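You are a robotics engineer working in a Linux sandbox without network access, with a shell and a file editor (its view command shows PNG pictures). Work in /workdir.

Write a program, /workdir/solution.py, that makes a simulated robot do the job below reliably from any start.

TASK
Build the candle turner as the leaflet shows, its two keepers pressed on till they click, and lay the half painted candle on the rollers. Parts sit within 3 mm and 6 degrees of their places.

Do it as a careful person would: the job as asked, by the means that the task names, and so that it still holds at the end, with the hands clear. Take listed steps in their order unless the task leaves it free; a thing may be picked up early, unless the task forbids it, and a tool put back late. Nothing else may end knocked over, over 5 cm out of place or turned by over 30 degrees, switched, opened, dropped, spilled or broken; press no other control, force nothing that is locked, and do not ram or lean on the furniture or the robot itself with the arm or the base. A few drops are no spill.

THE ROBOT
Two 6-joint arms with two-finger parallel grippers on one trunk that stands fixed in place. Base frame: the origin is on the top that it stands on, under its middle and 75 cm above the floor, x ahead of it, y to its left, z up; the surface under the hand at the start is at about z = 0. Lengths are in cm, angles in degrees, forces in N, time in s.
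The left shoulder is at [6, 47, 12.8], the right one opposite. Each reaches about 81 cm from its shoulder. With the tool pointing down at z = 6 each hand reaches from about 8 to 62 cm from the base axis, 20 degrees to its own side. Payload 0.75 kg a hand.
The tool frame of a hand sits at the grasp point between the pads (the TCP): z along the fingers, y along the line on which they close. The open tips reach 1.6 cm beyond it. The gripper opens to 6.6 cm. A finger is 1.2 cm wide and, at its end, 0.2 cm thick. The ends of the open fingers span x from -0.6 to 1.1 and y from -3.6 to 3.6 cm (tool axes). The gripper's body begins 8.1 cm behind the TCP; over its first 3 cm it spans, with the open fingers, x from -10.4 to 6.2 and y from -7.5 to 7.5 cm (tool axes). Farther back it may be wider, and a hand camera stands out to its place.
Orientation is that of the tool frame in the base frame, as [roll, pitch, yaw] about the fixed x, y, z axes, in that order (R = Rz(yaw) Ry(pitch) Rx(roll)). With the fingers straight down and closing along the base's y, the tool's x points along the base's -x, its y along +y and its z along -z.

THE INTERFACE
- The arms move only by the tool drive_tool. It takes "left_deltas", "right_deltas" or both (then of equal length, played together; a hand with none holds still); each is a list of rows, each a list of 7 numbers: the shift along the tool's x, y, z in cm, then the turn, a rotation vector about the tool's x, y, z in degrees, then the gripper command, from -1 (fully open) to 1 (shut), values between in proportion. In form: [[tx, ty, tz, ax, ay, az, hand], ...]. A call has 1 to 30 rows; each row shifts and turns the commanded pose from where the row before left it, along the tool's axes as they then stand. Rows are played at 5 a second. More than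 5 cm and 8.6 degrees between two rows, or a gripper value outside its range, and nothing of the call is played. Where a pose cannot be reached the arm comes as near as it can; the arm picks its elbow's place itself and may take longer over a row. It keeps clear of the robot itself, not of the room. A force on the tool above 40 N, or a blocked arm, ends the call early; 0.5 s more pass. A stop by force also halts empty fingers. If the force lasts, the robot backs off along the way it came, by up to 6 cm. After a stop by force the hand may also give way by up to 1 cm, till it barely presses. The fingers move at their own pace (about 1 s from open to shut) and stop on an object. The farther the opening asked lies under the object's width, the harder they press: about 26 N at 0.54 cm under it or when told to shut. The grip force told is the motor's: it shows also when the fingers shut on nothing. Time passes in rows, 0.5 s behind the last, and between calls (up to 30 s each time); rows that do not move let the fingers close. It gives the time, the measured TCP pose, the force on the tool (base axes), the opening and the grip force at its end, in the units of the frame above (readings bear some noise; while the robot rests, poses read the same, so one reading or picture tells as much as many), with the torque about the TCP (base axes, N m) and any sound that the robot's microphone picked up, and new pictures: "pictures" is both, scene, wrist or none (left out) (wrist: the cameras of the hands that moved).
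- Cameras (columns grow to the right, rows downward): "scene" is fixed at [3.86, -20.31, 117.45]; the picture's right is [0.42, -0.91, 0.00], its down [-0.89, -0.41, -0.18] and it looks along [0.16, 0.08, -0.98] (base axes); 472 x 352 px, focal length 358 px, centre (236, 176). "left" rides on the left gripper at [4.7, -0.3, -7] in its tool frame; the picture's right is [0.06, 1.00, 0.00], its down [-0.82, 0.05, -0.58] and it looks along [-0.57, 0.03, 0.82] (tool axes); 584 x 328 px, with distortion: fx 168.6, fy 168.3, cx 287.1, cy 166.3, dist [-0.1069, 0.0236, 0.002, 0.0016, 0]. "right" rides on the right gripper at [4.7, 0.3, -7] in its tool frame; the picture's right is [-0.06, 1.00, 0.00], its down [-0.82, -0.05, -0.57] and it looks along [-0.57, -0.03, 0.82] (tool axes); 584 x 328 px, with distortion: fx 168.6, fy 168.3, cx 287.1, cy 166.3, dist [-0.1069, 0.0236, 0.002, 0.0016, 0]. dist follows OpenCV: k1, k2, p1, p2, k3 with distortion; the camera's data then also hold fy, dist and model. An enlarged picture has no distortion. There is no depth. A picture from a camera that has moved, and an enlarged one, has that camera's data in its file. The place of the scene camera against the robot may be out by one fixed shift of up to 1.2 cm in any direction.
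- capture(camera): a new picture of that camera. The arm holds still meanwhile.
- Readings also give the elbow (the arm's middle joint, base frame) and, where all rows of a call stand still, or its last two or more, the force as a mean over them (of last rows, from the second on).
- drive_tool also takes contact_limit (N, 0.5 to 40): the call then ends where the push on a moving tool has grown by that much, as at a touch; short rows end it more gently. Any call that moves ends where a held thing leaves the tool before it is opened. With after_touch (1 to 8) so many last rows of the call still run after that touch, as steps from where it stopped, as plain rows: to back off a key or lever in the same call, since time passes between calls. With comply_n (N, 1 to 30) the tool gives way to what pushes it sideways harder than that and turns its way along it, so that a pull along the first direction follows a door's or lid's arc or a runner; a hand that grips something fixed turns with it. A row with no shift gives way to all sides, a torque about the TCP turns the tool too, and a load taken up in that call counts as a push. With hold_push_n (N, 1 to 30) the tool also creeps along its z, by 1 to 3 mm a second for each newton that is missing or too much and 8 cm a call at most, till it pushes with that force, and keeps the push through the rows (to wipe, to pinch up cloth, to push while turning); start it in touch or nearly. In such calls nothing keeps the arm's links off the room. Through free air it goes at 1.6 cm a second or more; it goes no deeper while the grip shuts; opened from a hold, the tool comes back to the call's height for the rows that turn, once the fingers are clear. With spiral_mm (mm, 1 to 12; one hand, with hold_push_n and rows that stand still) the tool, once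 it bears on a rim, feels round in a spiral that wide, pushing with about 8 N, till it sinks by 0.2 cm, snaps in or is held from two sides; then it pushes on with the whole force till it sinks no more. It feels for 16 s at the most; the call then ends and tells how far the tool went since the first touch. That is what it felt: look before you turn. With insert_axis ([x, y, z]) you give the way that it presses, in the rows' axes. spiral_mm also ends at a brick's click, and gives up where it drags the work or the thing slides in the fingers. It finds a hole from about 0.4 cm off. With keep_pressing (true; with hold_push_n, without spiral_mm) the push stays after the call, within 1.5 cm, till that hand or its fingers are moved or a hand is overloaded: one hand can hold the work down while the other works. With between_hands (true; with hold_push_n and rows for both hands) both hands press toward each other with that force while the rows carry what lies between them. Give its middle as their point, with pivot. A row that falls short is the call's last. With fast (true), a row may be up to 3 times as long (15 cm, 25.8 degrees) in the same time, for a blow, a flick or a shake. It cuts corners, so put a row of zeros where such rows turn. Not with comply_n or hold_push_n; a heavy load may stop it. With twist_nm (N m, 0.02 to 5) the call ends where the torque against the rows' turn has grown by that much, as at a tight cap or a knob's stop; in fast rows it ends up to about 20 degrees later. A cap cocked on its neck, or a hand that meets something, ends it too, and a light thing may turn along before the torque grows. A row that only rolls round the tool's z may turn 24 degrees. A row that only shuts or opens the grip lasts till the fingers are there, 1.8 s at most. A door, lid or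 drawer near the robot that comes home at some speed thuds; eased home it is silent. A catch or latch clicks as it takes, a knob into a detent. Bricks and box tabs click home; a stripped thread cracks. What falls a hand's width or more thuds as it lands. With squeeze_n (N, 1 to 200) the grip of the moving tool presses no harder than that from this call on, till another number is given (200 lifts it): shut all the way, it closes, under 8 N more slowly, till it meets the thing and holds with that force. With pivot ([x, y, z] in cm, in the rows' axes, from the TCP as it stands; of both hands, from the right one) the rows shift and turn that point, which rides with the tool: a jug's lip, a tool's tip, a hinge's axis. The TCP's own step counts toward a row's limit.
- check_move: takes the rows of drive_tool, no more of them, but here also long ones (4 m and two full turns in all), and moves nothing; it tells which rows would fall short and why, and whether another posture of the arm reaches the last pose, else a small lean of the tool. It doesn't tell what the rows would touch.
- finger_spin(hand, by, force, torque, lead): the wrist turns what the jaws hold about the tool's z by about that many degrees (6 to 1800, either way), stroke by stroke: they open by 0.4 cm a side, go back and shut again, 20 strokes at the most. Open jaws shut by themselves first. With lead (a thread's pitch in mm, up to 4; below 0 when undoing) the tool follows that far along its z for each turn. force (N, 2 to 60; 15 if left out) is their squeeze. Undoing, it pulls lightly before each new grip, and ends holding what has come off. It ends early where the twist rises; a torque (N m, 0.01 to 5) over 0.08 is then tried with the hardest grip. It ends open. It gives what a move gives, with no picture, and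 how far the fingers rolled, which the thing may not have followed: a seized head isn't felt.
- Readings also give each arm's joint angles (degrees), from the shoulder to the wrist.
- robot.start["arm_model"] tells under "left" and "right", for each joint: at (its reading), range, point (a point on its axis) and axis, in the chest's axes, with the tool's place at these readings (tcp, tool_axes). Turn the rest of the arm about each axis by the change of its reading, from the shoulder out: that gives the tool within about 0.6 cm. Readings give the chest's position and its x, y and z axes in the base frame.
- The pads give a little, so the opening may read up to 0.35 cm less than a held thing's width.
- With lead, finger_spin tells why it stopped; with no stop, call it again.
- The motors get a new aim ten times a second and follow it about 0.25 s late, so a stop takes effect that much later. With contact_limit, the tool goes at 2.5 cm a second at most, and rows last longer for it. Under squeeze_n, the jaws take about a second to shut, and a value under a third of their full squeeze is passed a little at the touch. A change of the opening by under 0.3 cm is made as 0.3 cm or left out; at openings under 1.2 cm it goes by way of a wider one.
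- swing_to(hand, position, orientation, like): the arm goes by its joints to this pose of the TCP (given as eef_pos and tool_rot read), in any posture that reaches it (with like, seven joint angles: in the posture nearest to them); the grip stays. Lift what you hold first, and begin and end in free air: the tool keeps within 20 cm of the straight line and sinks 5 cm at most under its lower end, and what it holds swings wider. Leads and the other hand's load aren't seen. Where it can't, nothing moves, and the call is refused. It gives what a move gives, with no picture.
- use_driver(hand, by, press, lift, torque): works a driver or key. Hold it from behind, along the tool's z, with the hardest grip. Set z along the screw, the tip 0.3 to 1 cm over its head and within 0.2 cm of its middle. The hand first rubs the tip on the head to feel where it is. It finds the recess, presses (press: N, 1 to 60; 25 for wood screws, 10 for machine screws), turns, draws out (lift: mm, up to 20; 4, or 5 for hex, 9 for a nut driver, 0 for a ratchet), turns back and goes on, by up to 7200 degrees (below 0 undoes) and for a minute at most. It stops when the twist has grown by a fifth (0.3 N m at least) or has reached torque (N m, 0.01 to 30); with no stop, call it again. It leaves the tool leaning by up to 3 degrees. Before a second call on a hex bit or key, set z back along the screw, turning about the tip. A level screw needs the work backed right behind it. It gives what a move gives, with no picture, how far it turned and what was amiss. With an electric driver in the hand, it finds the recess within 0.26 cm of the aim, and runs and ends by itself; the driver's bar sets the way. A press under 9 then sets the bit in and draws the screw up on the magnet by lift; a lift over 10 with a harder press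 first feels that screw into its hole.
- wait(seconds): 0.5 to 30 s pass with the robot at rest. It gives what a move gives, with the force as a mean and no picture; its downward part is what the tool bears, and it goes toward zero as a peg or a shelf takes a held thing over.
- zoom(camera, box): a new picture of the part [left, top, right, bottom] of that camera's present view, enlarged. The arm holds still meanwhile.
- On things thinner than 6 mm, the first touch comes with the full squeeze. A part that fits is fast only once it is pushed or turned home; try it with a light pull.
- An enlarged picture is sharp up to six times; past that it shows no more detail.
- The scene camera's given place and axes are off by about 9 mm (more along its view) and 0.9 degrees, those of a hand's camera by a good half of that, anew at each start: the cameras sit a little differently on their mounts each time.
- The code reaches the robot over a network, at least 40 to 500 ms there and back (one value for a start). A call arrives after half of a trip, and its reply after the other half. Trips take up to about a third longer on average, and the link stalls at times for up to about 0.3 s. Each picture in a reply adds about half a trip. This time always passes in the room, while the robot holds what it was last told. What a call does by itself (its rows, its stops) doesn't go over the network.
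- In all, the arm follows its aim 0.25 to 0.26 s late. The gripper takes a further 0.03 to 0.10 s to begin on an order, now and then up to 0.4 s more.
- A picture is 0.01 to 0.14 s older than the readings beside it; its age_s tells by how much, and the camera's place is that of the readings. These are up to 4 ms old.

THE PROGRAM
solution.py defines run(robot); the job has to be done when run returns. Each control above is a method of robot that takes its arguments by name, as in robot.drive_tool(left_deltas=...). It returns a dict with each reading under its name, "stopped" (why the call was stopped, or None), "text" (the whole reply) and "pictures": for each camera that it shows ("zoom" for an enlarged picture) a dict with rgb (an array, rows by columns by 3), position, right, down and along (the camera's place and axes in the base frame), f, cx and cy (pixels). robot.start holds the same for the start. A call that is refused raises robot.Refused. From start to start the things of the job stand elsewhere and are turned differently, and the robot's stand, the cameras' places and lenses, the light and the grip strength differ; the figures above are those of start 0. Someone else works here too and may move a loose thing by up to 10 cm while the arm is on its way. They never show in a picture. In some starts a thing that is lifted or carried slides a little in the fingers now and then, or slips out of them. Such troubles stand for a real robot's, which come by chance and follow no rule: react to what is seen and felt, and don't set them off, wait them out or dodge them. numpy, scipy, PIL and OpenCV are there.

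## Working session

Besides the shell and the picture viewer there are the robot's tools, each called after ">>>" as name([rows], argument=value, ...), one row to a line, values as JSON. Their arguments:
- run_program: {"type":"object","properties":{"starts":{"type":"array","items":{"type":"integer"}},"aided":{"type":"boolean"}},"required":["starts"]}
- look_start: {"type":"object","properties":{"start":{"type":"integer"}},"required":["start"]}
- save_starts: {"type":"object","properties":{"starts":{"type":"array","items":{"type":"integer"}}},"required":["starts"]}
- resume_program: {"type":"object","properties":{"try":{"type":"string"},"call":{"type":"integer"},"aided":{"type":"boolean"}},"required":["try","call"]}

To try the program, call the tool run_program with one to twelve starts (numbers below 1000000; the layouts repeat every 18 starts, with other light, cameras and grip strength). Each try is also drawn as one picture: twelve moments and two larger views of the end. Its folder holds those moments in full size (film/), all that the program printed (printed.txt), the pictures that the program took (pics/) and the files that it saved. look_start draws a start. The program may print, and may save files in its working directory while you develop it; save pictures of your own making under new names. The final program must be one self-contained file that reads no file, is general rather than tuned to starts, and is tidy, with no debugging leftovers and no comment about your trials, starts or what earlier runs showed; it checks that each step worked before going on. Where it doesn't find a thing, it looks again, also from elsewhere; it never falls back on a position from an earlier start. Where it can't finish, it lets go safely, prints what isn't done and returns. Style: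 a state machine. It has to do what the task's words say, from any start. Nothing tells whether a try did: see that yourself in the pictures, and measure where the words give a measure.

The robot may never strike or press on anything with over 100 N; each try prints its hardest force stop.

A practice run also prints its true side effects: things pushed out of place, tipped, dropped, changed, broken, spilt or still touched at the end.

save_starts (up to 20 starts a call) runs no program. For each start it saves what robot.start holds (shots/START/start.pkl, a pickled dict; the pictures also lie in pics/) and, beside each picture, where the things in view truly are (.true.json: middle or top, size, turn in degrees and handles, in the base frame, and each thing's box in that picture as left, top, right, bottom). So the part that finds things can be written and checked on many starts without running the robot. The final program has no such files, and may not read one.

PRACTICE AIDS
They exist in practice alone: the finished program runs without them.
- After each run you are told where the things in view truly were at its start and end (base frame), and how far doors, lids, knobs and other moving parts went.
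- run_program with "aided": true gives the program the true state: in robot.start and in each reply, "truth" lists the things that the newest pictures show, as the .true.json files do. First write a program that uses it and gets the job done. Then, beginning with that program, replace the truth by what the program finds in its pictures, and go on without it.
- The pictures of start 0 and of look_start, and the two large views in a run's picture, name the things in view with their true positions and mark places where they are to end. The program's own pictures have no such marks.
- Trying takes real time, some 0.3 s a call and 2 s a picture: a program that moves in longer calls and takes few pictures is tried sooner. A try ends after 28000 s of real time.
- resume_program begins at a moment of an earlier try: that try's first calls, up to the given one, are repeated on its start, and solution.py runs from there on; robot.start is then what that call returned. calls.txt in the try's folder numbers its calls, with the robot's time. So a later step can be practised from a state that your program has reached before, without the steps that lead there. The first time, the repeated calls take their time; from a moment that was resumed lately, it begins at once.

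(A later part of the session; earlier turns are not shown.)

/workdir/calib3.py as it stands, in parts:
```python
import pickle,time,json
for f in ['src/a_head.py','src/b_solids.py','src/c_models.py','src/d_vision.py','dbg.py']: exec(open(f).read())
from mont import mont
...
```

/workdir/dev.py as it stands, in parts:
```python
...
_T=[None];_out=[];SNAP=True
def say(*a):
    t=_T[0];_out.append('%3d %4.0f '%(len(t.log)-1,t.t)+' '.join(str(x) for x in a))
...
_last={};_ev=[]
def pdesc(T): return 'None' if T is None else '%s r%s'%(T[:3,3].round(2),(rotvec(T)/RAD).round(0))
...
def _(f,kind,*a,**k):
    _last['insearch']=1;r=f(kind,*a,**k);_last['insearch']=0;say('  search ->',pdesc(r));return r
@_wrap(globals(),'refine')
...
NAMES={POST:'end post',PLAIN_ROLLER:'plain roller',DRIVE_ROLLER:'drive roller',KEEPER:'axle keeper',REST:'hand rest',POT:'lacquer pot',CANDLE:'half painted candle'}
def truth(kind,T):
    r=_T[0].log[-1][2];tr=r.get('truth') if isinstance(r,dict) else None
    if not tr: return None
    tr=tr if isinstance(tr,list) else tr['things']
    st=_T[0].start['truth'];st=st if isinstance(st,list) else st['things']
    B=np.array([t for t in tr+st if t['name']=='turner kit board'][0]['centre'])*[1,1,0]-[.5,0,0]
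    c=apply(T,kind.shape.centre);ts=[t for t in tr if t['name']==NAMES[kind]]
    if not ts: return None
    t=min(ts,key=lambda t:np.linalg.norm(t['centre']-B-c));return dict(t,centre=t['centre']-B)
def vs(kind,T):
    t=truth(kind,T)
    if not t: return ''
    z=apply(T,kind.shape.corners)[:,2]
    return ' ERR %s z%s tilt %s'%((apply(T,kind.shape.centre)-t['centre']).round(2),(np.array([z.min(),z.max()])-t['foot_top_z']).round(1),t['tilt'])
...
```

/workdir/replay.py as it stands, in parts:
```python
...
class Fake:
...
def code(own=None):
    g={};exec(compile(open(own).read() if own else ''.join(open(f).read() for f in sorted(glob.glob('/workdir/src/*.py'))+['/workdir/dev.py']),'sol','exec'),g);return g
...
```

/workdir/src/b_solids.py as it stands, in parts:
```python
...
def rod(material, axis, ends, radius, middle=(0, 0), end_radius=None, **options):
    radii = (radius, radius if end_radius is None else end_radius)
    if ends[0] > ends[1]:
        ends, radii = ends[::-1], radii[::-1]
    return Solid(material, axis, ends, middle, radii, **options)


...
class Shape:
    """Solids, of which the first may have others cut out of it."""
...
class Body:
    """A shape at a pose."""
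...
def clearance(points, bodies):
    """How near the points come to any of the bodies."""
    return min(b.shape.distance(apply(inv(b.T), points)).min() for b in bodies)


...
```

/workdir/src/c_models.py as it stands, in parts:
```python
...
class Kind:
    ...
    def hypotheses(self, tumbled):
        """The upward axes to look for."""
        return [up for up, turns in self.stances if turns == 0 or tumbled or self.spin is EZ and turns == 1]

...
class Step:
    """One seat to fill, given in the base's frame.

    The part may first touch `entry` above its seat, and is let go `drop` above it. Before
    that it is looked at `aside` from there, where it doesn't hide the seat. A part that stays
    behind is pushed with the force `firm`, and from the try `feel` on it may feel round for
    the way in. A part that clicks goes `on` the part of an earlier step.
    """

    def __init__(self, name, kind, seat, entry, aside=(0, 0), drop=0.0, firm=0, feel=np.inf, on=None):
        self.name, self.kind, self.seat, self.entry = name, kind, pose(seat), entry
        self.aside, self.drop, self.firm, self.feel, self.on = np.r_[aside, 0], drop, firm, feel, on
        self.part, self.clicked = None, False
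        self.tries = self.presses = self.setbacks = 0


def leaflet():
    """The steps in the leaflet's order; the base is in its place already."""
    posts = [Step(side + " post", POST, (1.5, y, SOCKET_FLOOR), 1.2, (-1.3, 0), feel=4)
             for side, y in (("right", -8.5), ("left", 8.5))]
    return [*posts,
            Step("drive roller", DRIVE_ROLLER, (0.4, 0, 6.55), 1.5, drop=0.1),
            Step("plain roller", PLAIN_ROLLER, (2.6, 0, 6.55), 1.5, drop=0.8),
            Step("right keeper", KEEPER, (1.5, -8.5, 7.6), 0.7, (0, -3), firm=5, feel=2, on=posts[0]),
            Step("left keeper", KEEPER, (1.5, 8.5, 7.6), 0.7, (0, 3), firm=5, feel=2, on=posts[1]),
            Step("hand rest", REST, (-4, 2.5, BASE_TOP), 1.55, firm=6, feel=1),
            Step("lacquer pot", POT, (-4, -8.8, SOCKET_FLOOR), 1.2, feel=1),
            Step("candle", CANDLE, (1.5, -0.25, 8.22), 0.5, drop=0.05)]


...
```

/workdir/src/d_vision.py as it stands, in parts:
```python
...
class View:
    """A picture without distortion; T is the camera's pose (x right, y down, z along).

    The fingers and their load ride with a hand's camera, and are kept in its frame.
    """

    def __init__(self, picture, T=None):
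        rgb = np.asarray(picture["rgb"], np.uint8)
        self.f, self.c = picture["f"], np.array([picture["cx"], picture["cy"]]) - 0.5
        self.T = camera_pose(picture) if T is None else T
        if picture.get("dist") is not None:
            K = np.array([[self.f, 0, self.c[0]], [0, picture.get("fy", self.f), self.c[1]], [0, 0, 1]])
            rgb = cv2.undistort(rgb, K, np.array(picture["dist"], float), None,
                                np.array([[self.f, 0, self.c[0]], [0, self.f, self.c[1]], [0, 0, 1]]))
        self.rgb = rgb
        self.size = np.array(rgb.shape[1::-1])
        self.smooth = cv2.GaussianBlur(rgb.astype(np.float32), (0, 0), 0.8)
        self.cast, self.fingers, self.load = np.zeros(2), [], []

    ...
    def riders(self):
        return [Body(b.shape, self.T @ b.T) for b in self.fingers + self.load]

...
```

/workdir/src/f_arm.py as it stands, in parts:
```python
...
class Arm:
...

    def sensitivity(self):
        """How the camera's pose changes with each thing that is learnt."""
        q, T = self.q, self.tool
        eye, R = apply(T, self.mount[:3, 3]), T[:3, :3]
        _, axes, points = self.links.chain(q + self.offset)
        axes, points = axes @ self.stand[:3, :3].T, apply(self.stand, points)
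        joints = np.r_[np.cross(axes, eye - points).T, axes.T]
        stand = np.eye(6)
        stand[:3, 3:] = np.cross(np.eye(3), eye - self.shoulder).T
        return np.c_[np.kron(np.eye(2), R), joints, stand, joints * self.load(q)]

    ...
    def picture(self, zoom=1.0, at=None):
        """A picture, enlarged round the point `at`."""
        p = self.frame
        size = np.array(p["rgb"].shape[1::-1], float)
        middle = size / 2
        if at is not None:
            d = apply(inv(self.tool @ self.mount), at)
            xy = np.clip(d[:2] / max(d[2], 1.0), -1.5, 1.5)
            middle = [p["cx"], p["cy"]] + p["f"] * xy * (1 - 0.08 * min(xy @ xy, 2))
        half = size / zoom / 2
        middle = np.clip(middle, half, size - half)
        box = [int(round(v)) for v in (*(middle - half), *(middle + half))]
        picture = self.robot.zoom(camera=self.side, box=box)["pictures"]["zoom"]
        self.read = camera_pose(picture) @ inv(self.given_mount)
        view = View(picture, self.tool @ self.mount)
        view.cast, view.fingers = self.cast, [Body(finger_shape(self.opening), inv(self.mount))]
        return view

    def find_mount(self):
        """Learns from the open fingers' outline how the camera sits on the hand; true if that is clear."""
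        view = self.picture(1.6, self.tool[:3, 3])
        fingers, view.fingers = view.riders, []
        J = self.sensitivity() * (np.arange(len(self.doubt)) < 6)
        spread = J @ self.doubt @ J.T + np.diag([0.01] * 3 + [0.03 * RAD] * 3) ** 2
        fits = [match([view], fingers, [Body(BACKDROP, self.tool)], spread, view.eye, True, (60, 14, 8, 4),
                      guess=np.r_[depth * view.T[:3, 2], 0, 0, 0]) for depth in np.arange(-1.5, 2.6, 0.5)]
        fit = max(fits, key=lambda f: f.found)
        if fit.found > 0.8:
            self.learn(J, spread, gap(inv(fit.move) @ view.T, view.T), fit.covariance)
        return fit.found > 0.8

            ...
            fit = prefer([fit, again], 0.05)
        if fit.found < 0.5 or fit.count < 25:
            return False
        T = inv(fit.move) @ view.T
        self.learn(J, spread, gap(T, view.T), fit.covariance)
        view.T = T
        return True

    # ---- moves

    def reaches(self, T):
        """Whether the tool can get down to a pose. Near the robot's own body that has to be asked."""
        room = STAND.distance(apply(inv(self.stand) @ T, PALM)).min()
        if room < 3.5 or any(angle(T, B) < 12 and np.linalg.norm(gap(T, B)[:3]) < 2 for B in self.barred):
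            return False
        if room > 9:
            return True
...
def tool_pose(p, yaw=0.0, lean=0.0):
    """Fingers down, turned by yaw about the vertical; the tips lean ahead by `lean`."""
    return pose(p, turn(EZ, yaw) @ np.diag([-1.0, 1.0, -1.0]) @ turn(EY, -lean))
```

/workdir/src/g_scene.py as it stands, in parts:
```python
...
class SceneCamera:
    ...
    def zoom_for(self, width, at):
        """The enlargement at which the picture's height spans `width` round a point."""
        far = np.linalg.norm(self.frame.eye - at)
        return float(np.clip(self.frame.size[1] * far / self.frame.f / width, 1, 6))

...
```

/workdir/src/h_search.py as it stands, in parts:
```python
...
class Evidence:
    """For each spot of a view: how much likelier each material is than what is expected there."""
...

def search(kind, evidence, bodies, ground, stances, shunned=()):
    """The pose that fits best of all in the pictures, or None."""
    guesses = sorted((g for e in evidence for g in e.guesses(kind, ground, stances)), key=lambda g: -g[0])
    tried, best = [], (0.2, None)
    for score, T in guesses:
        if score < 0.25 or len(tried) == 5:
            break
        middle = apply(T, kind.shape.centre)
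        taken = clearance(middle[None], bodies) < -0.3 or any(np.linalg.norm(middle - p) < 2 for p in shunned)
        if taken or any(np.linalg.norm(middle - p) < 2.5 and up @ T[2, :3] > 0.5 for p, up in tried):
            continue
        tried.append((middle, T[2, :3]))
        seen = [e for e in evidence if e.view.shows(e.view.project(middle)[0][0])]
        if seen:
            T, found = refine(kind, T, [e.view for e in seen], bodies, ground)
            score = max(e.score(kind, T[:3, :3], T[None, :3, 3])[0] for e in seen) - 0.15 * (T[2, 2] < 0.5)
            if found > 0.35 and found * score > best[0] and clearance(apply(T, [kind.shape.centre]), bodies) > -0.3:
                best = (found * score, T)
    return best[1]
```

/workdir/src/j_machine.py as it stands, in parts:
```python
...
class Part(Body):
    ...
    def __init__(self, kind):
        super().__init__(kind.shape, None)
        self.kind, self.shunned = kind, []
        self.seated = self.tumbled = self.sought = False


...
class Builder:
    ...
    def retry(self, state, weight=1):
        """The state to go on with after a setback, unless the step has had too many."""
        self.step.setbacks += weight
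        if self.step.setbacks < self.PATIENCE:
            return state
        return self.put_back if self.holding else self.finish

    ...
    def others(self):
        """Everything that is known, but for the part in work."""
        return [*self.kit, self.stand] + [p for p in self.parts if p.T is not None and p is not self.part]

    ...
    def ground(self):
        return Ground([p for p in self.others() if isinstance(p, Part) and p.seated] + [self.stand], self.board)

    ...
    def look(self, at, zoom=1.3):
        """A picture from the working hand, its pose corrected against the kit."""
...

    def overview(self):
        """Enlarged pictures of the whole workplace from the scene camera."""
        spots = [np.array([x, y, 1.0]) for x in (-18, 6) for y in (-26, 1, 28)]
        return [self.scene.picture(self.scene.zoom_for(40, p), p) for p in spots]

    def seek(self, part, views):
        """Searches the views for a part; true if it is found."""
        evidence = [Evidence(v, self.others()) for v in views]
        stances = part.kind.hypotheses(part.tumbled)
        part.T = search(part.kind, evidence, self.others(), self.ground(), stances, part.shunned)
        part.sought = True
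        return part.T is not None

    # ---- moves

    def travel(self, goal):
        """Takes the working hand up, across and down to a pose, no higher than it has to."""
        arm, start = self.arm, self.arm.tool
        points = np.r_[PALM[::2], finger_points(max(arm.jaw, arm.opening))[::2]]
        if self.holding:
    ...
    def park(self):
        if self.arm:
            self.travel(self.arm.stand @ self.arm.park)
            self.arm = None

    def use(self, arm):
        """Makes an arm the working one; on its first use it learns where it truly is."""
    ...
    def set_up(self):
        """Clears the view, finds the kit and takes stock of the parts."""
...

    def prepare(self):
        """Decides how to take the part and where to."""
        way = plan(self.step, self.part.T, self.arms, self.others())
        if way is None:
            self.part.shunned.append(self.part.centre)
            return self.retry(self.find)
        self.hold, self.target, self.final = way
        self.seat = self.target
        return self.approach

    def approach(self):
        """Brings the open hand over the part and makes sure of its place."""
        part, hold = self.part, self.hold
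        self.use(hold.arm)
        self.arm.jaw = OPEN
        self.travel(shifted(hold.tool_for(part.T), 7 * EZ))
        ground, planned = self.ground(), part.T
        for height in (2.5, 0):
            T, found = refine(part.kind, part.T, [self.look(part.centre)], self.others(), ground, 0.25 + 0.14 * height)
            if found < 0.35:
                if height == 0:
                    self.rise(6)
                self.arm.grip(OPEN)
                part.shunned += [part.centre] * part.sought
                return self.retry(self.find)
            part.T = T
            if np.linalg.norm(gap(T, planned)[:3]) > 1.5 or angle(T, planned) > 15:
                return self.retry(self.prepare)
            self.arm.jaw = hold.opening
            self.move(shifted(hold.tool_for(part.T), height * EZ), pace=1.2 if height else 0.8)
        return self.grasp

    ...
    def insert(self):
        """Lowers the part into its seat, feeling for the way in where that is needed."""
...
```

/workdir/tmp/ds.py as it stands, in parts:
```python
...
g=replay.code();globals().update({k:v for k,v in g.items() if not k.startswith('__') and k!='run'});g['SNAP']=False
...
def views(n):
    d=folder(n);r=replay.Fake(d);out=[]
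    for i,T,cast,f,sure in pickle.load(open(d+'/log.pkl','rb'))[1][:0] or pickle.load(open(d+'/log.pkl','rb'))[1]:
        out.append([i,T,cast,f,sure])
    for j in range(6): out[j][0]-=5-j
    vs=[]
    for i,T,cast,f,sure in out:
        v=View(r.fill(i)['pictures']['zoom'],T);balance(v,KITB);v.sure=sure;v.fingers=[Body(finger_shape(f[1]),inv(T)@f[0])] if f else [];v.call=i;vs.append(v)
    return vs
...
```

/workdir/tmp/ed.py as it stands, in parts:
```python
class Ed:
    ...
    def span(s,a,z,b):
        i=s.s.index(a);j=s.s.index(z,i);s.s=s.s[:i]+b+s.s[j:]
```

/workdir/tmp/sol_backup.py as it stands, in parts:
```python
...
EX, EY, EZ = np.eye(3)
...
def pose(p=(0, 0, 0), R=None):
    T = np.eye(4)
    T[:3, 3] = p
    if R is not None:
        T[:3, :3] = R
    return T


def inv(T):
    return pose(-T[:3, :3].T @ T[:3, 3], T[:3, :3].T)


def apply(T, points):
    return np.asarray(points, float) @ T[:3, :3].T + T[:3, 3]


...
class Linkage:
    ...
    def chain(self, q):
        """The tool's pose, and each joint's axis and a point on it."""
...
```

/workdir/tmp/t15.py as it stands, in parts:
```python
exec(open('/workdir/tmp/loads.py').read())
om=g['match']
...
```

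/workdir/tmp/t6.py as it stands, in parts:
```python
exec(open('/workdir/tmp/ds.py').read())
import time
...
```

```bash
cd /workdir && python3 - <<'E'
import sys;sys.path.insert(0,'tmp');from ed import Ed
with Ed('src/c_models.py') as r:
    r('''SOCKET_FLOOR), 1.2, (-1.3, 0), feel=4)
             for side, y in (("right", -8.5), ("left", 8.5))]''','''SOCKET_FLOOR), 1.2, (0, 0.65 * y), feel=4)
             for side, y in (("right", -8.5), ("left", 8.5))]''')
    r("that it is looked at `aside` from there, where it doesn't hide the seat.","that it is looked at `aside` from there, where both it and the seat show well.")
with Ed('src/d_vision.py') as r:
    r("    The fingers and their load ride with a hand's camera, and are kept in its frame.","    The robot's limbs and a hand's load may hide things; they are kept in the camera's frame.")
    r("self.cast, self.fingers, self.load","self.cast, self.limbs, self.load")
    r("self.fingers + self.load","self.limbs + self.load")
with Ed('src/f_arm.py') as r:
    r("view.cast, view.fingers =","view.cast, view.limbs =")
    r("fingers, view.fingers = view.riders","fingers, view.limbs = view.riders")
    r('''    def sensitivity(self):''','''    def limbs(self):
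        """Rough bodies for the upper arm, the forearm and the hand."""
        T, _, points = self.links.chain(self.q)
        ends = apply(self.stand, [*points[1:4], T[:3, 3]])
        return [Body(Shape(rod("unknown", 2, (-3, np.linalg.norm(b - a)), 5, lines=False)),
                     pose(a, Rotation.align_vectors([b - a], [EZ])[0].as_matrix())) for a, b in zip(ends, ends[1:])]

    def sensitivity(self):''')
with Ed('src/h_search.py') as r:
    r('''def search(kind, evidence, bodies, ground, stances, shunned=()):
    """The pose that fits best of all in the pictures, or None."""
''','''def search(kind, views, bodies, ground, stances, misses):
    """The pose that fits best of all in the views, or None, and how well it fits.

    Places near two of the earlier misses are left out.
    """
    evidence = [Evidence(v, bodies) for v in views]
''')
    r("tried, best = [], (0.2, None)","tried, best = [], (None, 0.0)")
    r("any(np.linalg.norm(middle - p) < 2 for p in shunned)","sum(np.linalg.norm(middle - p) < 2 for p in misses) > 1")
    r('''found * score > best[0] and clearance(apply(T, [kind.shape.centre]), bodies) > -0.3:
                best = (found * score, T)
    return best[1]''','''found * score > best[1] and clearance(apply(T, [kind.shape.centre]), bodies) > -0.3:
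                best = (T, found * score)
    return best''')
with Ed('src/j_machine.py') as r:
    r("self.kind, self.shunned = kind, []\n        self.seated = self.tumbled = self.sought = False","self.kind, self.misses = kind, []\n        self.seated = self.tumbled = self.lost = False")
    r.span("    def overview(self):","    # ---- moves",'''    def overview(self):
        """Enlarged pictures of the whole workplace from the scene camera."""
        spots = [np.array([x, y, 1.0]) for x in (-18, 6) for y in (-26, 1, 28)]
        views = [self.scene.picture(self.scene.zoom_for(40, p), p) for p in spots]
        for view in views:
            view.limbs = [Body(b.shape, inv(view.T) @ b.T) for arm in self.arms.values() for b in arm.limbs()]
        return views

    def seek(self, views):
        """Searches the views for the part in work; true if it is found."""
        part = self.part
        T, quality = search(part.kind, views, self.others(), self.ground(), part.kind.hypotheses(part.tumbled), part.misses)
        part.T = T if quality > (0.2 if part.lost else 0.5) else None
        return part.T is not None

    def seek_below(self):
        return self.seek([self.look(apply(self.arm.tool, [2, 0, 8]), 1.0)])

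''')
    r.span("        evidence = [Evidence(v, self.others()) for v in views]\n        for part in sorted","    def prepare(self):",'''        for self.part in sorted(self.parts, key=lambda p: -p.shape.size):
            self.seek(views)
        return self.choose

    def choose(self):
        """Takes up the first step that is still open, once all parts have been looked for."""
        self.step = next((s for s in self.steps if s.part is None), None)
        if self.step is None:
            return self.finish
        home = self.step.seat[:3, 3] * [1, 3, 1]
        loose = sorted((p for p in self.parts if p.kind is self.step.kind and not p.seated),
                       key=lambda p: np.inf if p.T is None else np.linalg.norm(p.centre - home))
        self.part = next((p for p in self.parts if p.T is None and not p.lost), loose[0])
        return self.find if self.part.T is None else self.prepare

    def find(self):
        """Looks for the part: from where the hand is, from the scene camera, then from several places."""
        part = self.part
        part.T = None
        if self.arm and self.seek_below():
            return self.choose
        self.park()
        if self.seek(self.overview()):
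            return self.choose
        for side, spots in (("right", [(-2, -24), (-4, 0), (-20, -8)]), ("left", [(-4, 26), (-20, 24)])):
            self.use(self.arms[side])
            for x, y in spots:
                self.travel(tool_pose((x, y, 20), 0, 5))
                if self.seek_below():
                    return self.choose
        part.misses, part.tumbled, part.lost = [], True, True
        return self.retry(self.choose, 4)

''')
    r("            self.part.shunned.append(self.part.centre)\n            return self.retry(self.find)","            self.part.misses.append(self.part.centre)\n            self.arms[\"right\"].barred = []\n            return self.retry(self.find, 2)")
    r("            if found < 0.35:\n","            if found < (0.35 if part.misses else 0.55):\n")
    r("part.shunned += [part.centre] * part.sought","part.misses.append(part.centre)")
with Ed('dev.py') as r:
    r("say('  search ->',pdesc(r))","say('  search',NAMES[kind],'%.2f'%r[1],pdesc(r[0]),vs(kind,r[0]) if r[0] is not None else '')")
    r("r=_T[0].log[-1][2];tr=r.get('truth') if isinstance(r,dict) else None","r=_T[0].log[-1][2];tr=r.get('truth') if isinstance(r,dict) else None\n    if tr and _last['b'].step is None: tr=_T[0].start['truth']+tr")
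with Ed('tmp/loads.py') as r: r("v.fingers=","v.limbs=")
with Ed('tmp/ds.py') as r: r("v.fingers=","v.limbs=")
E
cat > tmp/t16.py <<'E'
import sys;sys.path.insert(0,'/workdir/tmp')
from at import *
for run in sys.argv[1:]:
    r=replay.Fake('/workdir/runs/'+run);g=replay.code();g['SNAP']=False
    t=g['_T'][0]=g['Tap'](r);b=g['_last']['b']=g['Builder'](t);b.set_up()
    out=[]
    for l in g['_out']:
        if 'search' in l:
            import re;m=re.search(r'search ([a-z ]+) ([\d.]+).*?(ERR \[(.*?)\]|$)',l)
            e=np.linalg.norm(np.array(m.group(4).split(),float)) if m.group(4) else -1
            out.append('%s %s%s'%(m.group(1).split()[-1][:4],m.group(2),'' if 0<=e<.5 else '(%.1f)'%e))
    print(run[4:],' | '.join(out),flush=True)
E
(python3 tmp/t16.py $(cd runs; ls -d 019_* | head -11) > tmp/o1.txt 2>&1 & python3 tmp/t16.py $(cd runs; ls -d 018_* 019_start53) > tmp/o2.txt 2>&1; wait); cat tmp/o1.txt tmp/o2.txt
```

```text
start36 roll 1.69 | roll 1.79 | rest 2.15 | cand 1.92 | post 1.47 | post 1.19 | keep 1.66 | keep 1.66 | pot 2.16
start37 roll 1.83 | roll 2.00 | rest 2.17 | cand 2.06 | post 1.19 | post 1.07 | keep 1.90 | keep 1.88 | pot 2.12
start42 roll 2.02 | roll 1.97 | rest 2.15 | cand 2.00 | post 1.58 | post 1.32 | keep 2.15 | keep 1.82 | pot 1.93
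start43 roll 1.83 | roll 1.91 | rest 2.25 | cand 1.98 | post 1.20 | post 1.06 | keep 1.82 | keep 1.67 | pot 2.10
start46 roll 1.85 | roll 2.00 | rest 1.91 | cand 1.90 | post 1.52 | post 1.46 | keep 1.81 | keep 1.49 | pot 2.00
start47 roll 1.84 | roll 1.79 | rest 2.15 | cand 1.91 | post 1.23 | post 0.94 | keep 1.51 | keep 1.45 | pot 1.66
start48 roll 2.00 | roll 1.92 | rest 2.24 | cand 1.87 | post 1.45 | post 1.25 | keep 1.94 | keep 1.86 | pot 1.76
start49 roll 2.07 | roll 2.00 | rest 2.14 | cand 1.92 | post 1.93 | post 1.35 | keep 1.80 | keep 1.55 | pot 2.05
Traceback (most recent call last):
  File "/workdir/tmp/t16.py", line 5, in <module>
    t=g['_T'][0]=g['Tap'](r);b=g['_last']['b']=g['Builder'](t);b.set_up()
                                                               ~~~~~~~~^^
  File "sol", line 1939, in w
  File "sol", line 1948, in _g
  File "sol", line 1688, in set_up
  File "sol", line 1505, in seek
  File "sol", line 1939, in w
  File "sol", line 1961, in _
  File "sol", line 2006, in vs
  File "sol", line 2001, in truth
IndexError: list index out of range
start18 roll 1.75 | roll 2.05 | rest 1.97 | cand 1.96(0.7) | post 1.44 | post 1.09 | keep 1.99 | keep 1.67 | pot 1.72
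start19 roll 1.96 | roll 1.98 | rest 1.84 | cand 1.91 | post 1.36 | post 1.19 | keep 1.73 | keep 1.64 | pot 2.03
start20 roll 1.85 | roll 1.89 | rest 1.37 | cand 1.97 | post 1.22 | post 0.85 | keep 2.01 | keep 1.69 | pot 1.53
start21 roll 2.04 | roll 2.06 | rest 1.89 | cand 1.89 | post 1.70 | post 1.24 | keep 2.13 | keep 2.12 | pot 1.87
start22 roll 1.76 | roll 1.87 | rest 2.34 | cand 1.57 | post 1.42 | post 0.96 | keep 2.13 | keep 1.90 | pot 1.58
start23 roll 1.89 | roll 1.97 | rest 2.12 | cand 2.14 | post 1.44 | post 0.97 | keep 1.69 | keep 1.63 | pot 1.75
start24 roll 1.70 | roll 1.80 | rest 2.08 | cand 1.96 | post 1.44 | post 1.32 | keep 1.98 | keep 1.74 | pot 1.86
start25 roll 1.89 | roll 1.94 | rest 2.19 | cand 2.03 | post 1.45 | post 1.04 | keep 1.94 | keep 1.73 | pot 2.11
start26 roll 1.82 | roll 2.09 | rest 2.37 | cand 1.91 | post 1.69 | post 1.48 | keep 1.60 | keep 1.51 | pot 1.75
start53 roll 1.95 | roll 1.86 | rest 2.31 | cand 2.01 | post 1.36 | post 1.15 | keep 2.08 | keep 1.90 | pot 1.98
```

```bash
cd /workdir && ls && wc -l src/*.py dev.py && cat build.sh
```

```text
__pycache__
build.sh
calib1.py
calib2.py
calib3.py
dbg.py
dev.py
dev_old.py
exp0.py
exp1.py
exp2.py
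exp3.py
exp4.py
exp5.py
exp6.py
geom.py
kin1.py
kin2.py
mont.py
pics
replay.py
runs
shots
solution.py
src
start0
tmp
tr.sh
   71 src/a_head.py
  202 src/b_solids.py
  192 src/c_models.py
  258 src/d_vision.py
   63 src/e_kin.py
  274 src/f_arm.py
   70 src/g_scene.py
  156 src/h_search.py
  129 src/i_plan.py
  483 src/j_machine.py
  130 dev.py
 2028 total
#!/bin/bash
# usage: build.sh [dev [tail]]   (no argument: the final program)
cd /workdir; if [ -z "$1" ]; then cat src/*.py > solution.py; else shift; cat src/*.py dev.py "$@" > solution.py; fi
python3 -m py_compile solution.py
```

```bash
cd /workdir && cat dev.py
```

```text
# ---- dev only
import pickle as _pk, time as _time, traceback as _tb, sys as _sys
np.set_printoptions(suppress=True,linewidth=200,precision=2)
_T=[None];_out=[];SNAP=True
def say(*a):
    t=_T[0];_out.append('%3d %4.0f '%(len(t.log)-1,t.t)+' '.join(str(x) for x in a))
class Tap:
    def __init__(s,robot):
        s._r=robot;s.start=robot.start;s.Refused=robot.Refused;s.log=[('start',{},s._strip(robot.start))];s.extra=[];s.t=0
    def _strip(s,r):
        r=dict(r);r['pictures']={k:{a:b for a,b in p.items() if a!='rgb'} for k,p in r.get('pictures',{}).items()};return r
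    def __getattr__(s,name):
        f=getattr(s._r,name)
        def call(**k):
            try: r=f(**k)
            except s.Refused as e:
                s.log.append((name,k,str(e)));say('REFUSED',name,e);raise
            s.log.append((name,k,s._strip(r)));s.t=r.get('time_s',s.t)
            if name!='zoom' and brief(r): say('   !',brief(r))
            return r
        return call
    def save(s): _pk.dump((s.log,s.extra),open('log.pkl','wb'));open('trace.txt','w').write('\n'.join(_out)+'\n')
def brief(reply):
    keep=[l for l in reply['text'].split('\n') if not l.startswith(('left_','right_','chest','time_s','left joints','right joints'))]
    return ' | '.join(keep)
def fmt(d): return '%s %s'%(d[:3].round(2),(d[3:]/RAD).round(1))
def draw(view,targets,others=(),scale=2,img=None,col=(0,255,0)):
    if img is None: img=cv2.resize(view.rgb[:,:,::-1],None,fx=scale,fy=scale,interpolation=cv2.INTER_CUBIC).copy()
    o=Outline(view,targets,others,spacing=4,limit=3000)
    for uv,pl in zip(o.uv,o.plain):
        p=((uv+.5)*scale-.5)*16
        cv2.circle(img,(int(p[0]),int(p[1])),12,(0,255,255) if pl else col,-1,cv2.LINE_AA,4)
    return img
def snap(v,targets,others=(),tag=''):
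    if SNAP: cv2.imwrite('ov%03d_%s.jpg'%(len(_T[0].log)-1,tag),draw(v,targets,others,scale=1.5),[1,80])
def _wrap(owner,name):
    def deco(g):
        f=owner[name] if isinstance(owner,dict) else getattr(owner,name)
        def w(*a,**k): return g(f,*a,**k)
        w.__name__=name
        if isinstance(owner,dict): owner[name]=w
        else: setattr(owner,name,w)
    return deco
_last={};_ev=[]
def pdesc(T): return 'None' if T is None else '%s r%s'%(T[:3,3].round(2),(rotvec(T)/RAD).round(0))
for _n in [n for n in 'set_up choose find prepare approach grasp set_down put_back bring lay insert check recover finish press review inspect'.split() if hasattr(Builder,n)]:
    def _g(f,s,_n=_n):
        say('==',_n,s.step.name if s.step else '', 'tries %d'%s.step.tries if s.step and s.step.tries else '');return f(s)
    _wrap(Builder,_n)(_g)
@_wrap(globals(),'match')
def _(f,*a,**k):
    r=f(*a,**k);_last['fit']=r;_last.get('all',[]).append(r);return r
@_wrap(globals(),'plan')
def _(f,step,T,*a):
    r=f(step,T,*a)
    if r: 
        G=r[0].tool_for(T);say('  plan',r[0].arm.side,pdesc(T),'tilt %.0f w%.1f open %.1f'%(np.arccos(-G[2,2])/RAD,r[0].width,r[0].opening),'seat' if r[2] else pdesc(r[1]))
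    return r
@_wrap(globals(),'search')
def _(f,kind,*a,**k):
    _last['insearch']=1;r=f(kind,*a,**k);_last['insearch']=0;say('  search',NAMES[kind],'%.2f'%r[1],pdesc(r[0]),vs(kind,r[0]) if r[0] is not None else '');return r
@_wrap(globals(),'refine')
def _(f,kind,T,views,bodies,*a,**k):
    r=f(kind,T,views,bodies,*a,**k)
    if not _last.get('insearch'): say('  refine %.2f'%r[1],fmt(gap(r[0],T,kind.shape.centre)),pdesc(r[0]),vs(kind,r[0]));snap(views[-1],[Body(kind.shape,r[0])],bodies,'refine')
    return r
@_wrap(Arm,'calibrate')
def _(f,s,v,*a,**k):
    T=v.T;r=f(s,v,*a,**k);say('  cal %.2f %d'%(_last['fit'].found,_last['fit'].count),fmt(gap(v.T,T)),'' if r else 'FAILED');return r
@_wrap(Arm,'find_mount')
def _(f,s):
    T=s.mount;_last['all']=[];r=f(s);say('  mount',r,np.array([x.found for x in _last.pop('all')]),fmt(gap(s.mount,T)));return r
@_wrap(Arm,'move')
def _(f,s,*g,**k):
    r=f(s,*g,**k);say('  move',s.side[0],s.tool[:3,3].round(1),fmt(gap(s.tool,g[-1],PINCH)),'w%.2f'%s.opening,s.force.round(0));return r
@_wrap(Arm,'grip')
def _(f,s,*g,**k):
    r=f(s,*g,**k);say('  grip w%.2f'%s.opening,r[s.side+'_finger_force']);return r
@_wrap(Builder,'feel_load')
def _(f,s,v,*a):
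    g=s.hold.grip;r=f(s,v,*a);tool=v.T@inv(s.arm.mount)
    say('  load %.2f'%r,fmt(gap(s.hold.grip,g,apply(inv(g),PINCH))),'vs target',fmt(gap(s.load.T,s.target)),vs(s.part.kind,tool@s.hold.grip))
    dump(s,'load',v,grip=g,after=s.hold.grip,truth=truth(s.part.kind,tool@s.hold.grip),margin=a[0])
    l,v.load=v.load,[];snap(v,[Body(s.part.shape,tool@s.hold.grip)]+s.others(),[],'load');v.load=l;return r
@_wrap(Builder,'find_seat')
def _(f,s,v):
    f(s,v);say('  base %.2f'%_last['fit'].found,fmt(gap(s.base.T,np.eye(4))))
@_wrap(Builder,'find_pins')
def _(f,s,v):
    T=s.target;f(s,v);say('  pins %.2f %d'%(_last['fit'].found,_last['fit'].count),fmt(gap(s.target,T)));snap(v,[s.step.on.part],s.others(),'pins')
@_wrap(Arm,'push')
def _(f,s,goal,force):
    r=f(s,goal,force);b=_last['b'];say('  pushed',force,fmt(gap(s.tool,goal,TIP)),'load',fmt(gap(b.load.T,b.target)) if b.holding else '',s.force.round(0));return r
NAMES={POST:'end post',PLAIN_ROLLER:'plain roller',DRIVE_ROLLER:'drive roller',KEEPER:'axle keeper',REST:'hand rest',POT:'lacquer pot',CANDLE:'half painted candle'}
def truth(kind,T):
    r=_T[0].log[-1][2];tr=r.get('truth') if isinstance(r,dict) else None
    if tr and _last['b'].step is None: tr=_T[0].start['truth']+tr
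    if not tr: return None
    tr=tr if isinstance(tr,list) else tr['things']
    st=_T[0].start['truth'];st=st if isinstance(st,list) else st['things']
    B=np.array([t for t in tr+st if t['name']=='turner kit board'][0]['centre'])*[1,1,0]-[.5,0,0]
    c=apply(T,kind.shape.centre);ts=[t for t in tr if t['name']==NAMES[kind]]
    if not ts: return None
    t=min(ts,key=lambda t:np.linalg.norm(t['centre']-B-c));return dict(t,centre=t['centre']-B)
def vs(kind,T):
    t=truth(kind,T)
    if not t: return ''
    z=apply(T,kind.shape.corners)[:,2]
    return ' ERR %s z%s tilt %s'%((apply(T,kind.shape.centre)-t['centre']).round(2),(np.array([z.min(),z.max()])-t['foot_top_z']).round(1),t['tilt'])
def dump(s,tag,v,**k):
    _T[0].extra.append(dict(k,tag=tag,call=len(_T[0].log)-1,T=v.T,cast=v.cast,mount=s.arm.mount,opening=s.arm.opening,step=s.steps.index(s.step),part=s.parts.index(s.part),parts=[p.T for p in s.parts],base=s.base.T,stand=s.stand.T,target=s.target,tries=s.step.tries))
@_wrap(Builder,'miss')
def _(f,s,T):
    r=f(s,T);say('  miss %.2f %.2f %.1f'%r,'fit %.2f'%_last['fit'].found,vs(s.part.kind,T));return r
@_wrap(Builder,'retry')
def _(f,s,st,*a):
    if _sys._getframe(2).f_code.co_name!='set_down': _ev.append('%s:%s'%(s.step.name,st.__name__))
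    return f(s,st,*a)
@_wrap(Builder,'look')
def _(f,s,*a,**k):
    v=f(s,*a,**k);_last['view']=v
    if s.part is not None: dump(s,'look',v,holding=s.holding)
    return v
def run(robot):
    t=_T[0]=Tap(robot)
    try: _last['b']=Builder(t);_last['b'].run()
    except Exception: say(_tb.format_exc());print(_tb.format_exc()[-600:])
    finally: t.save();print('retries',_ev)
```

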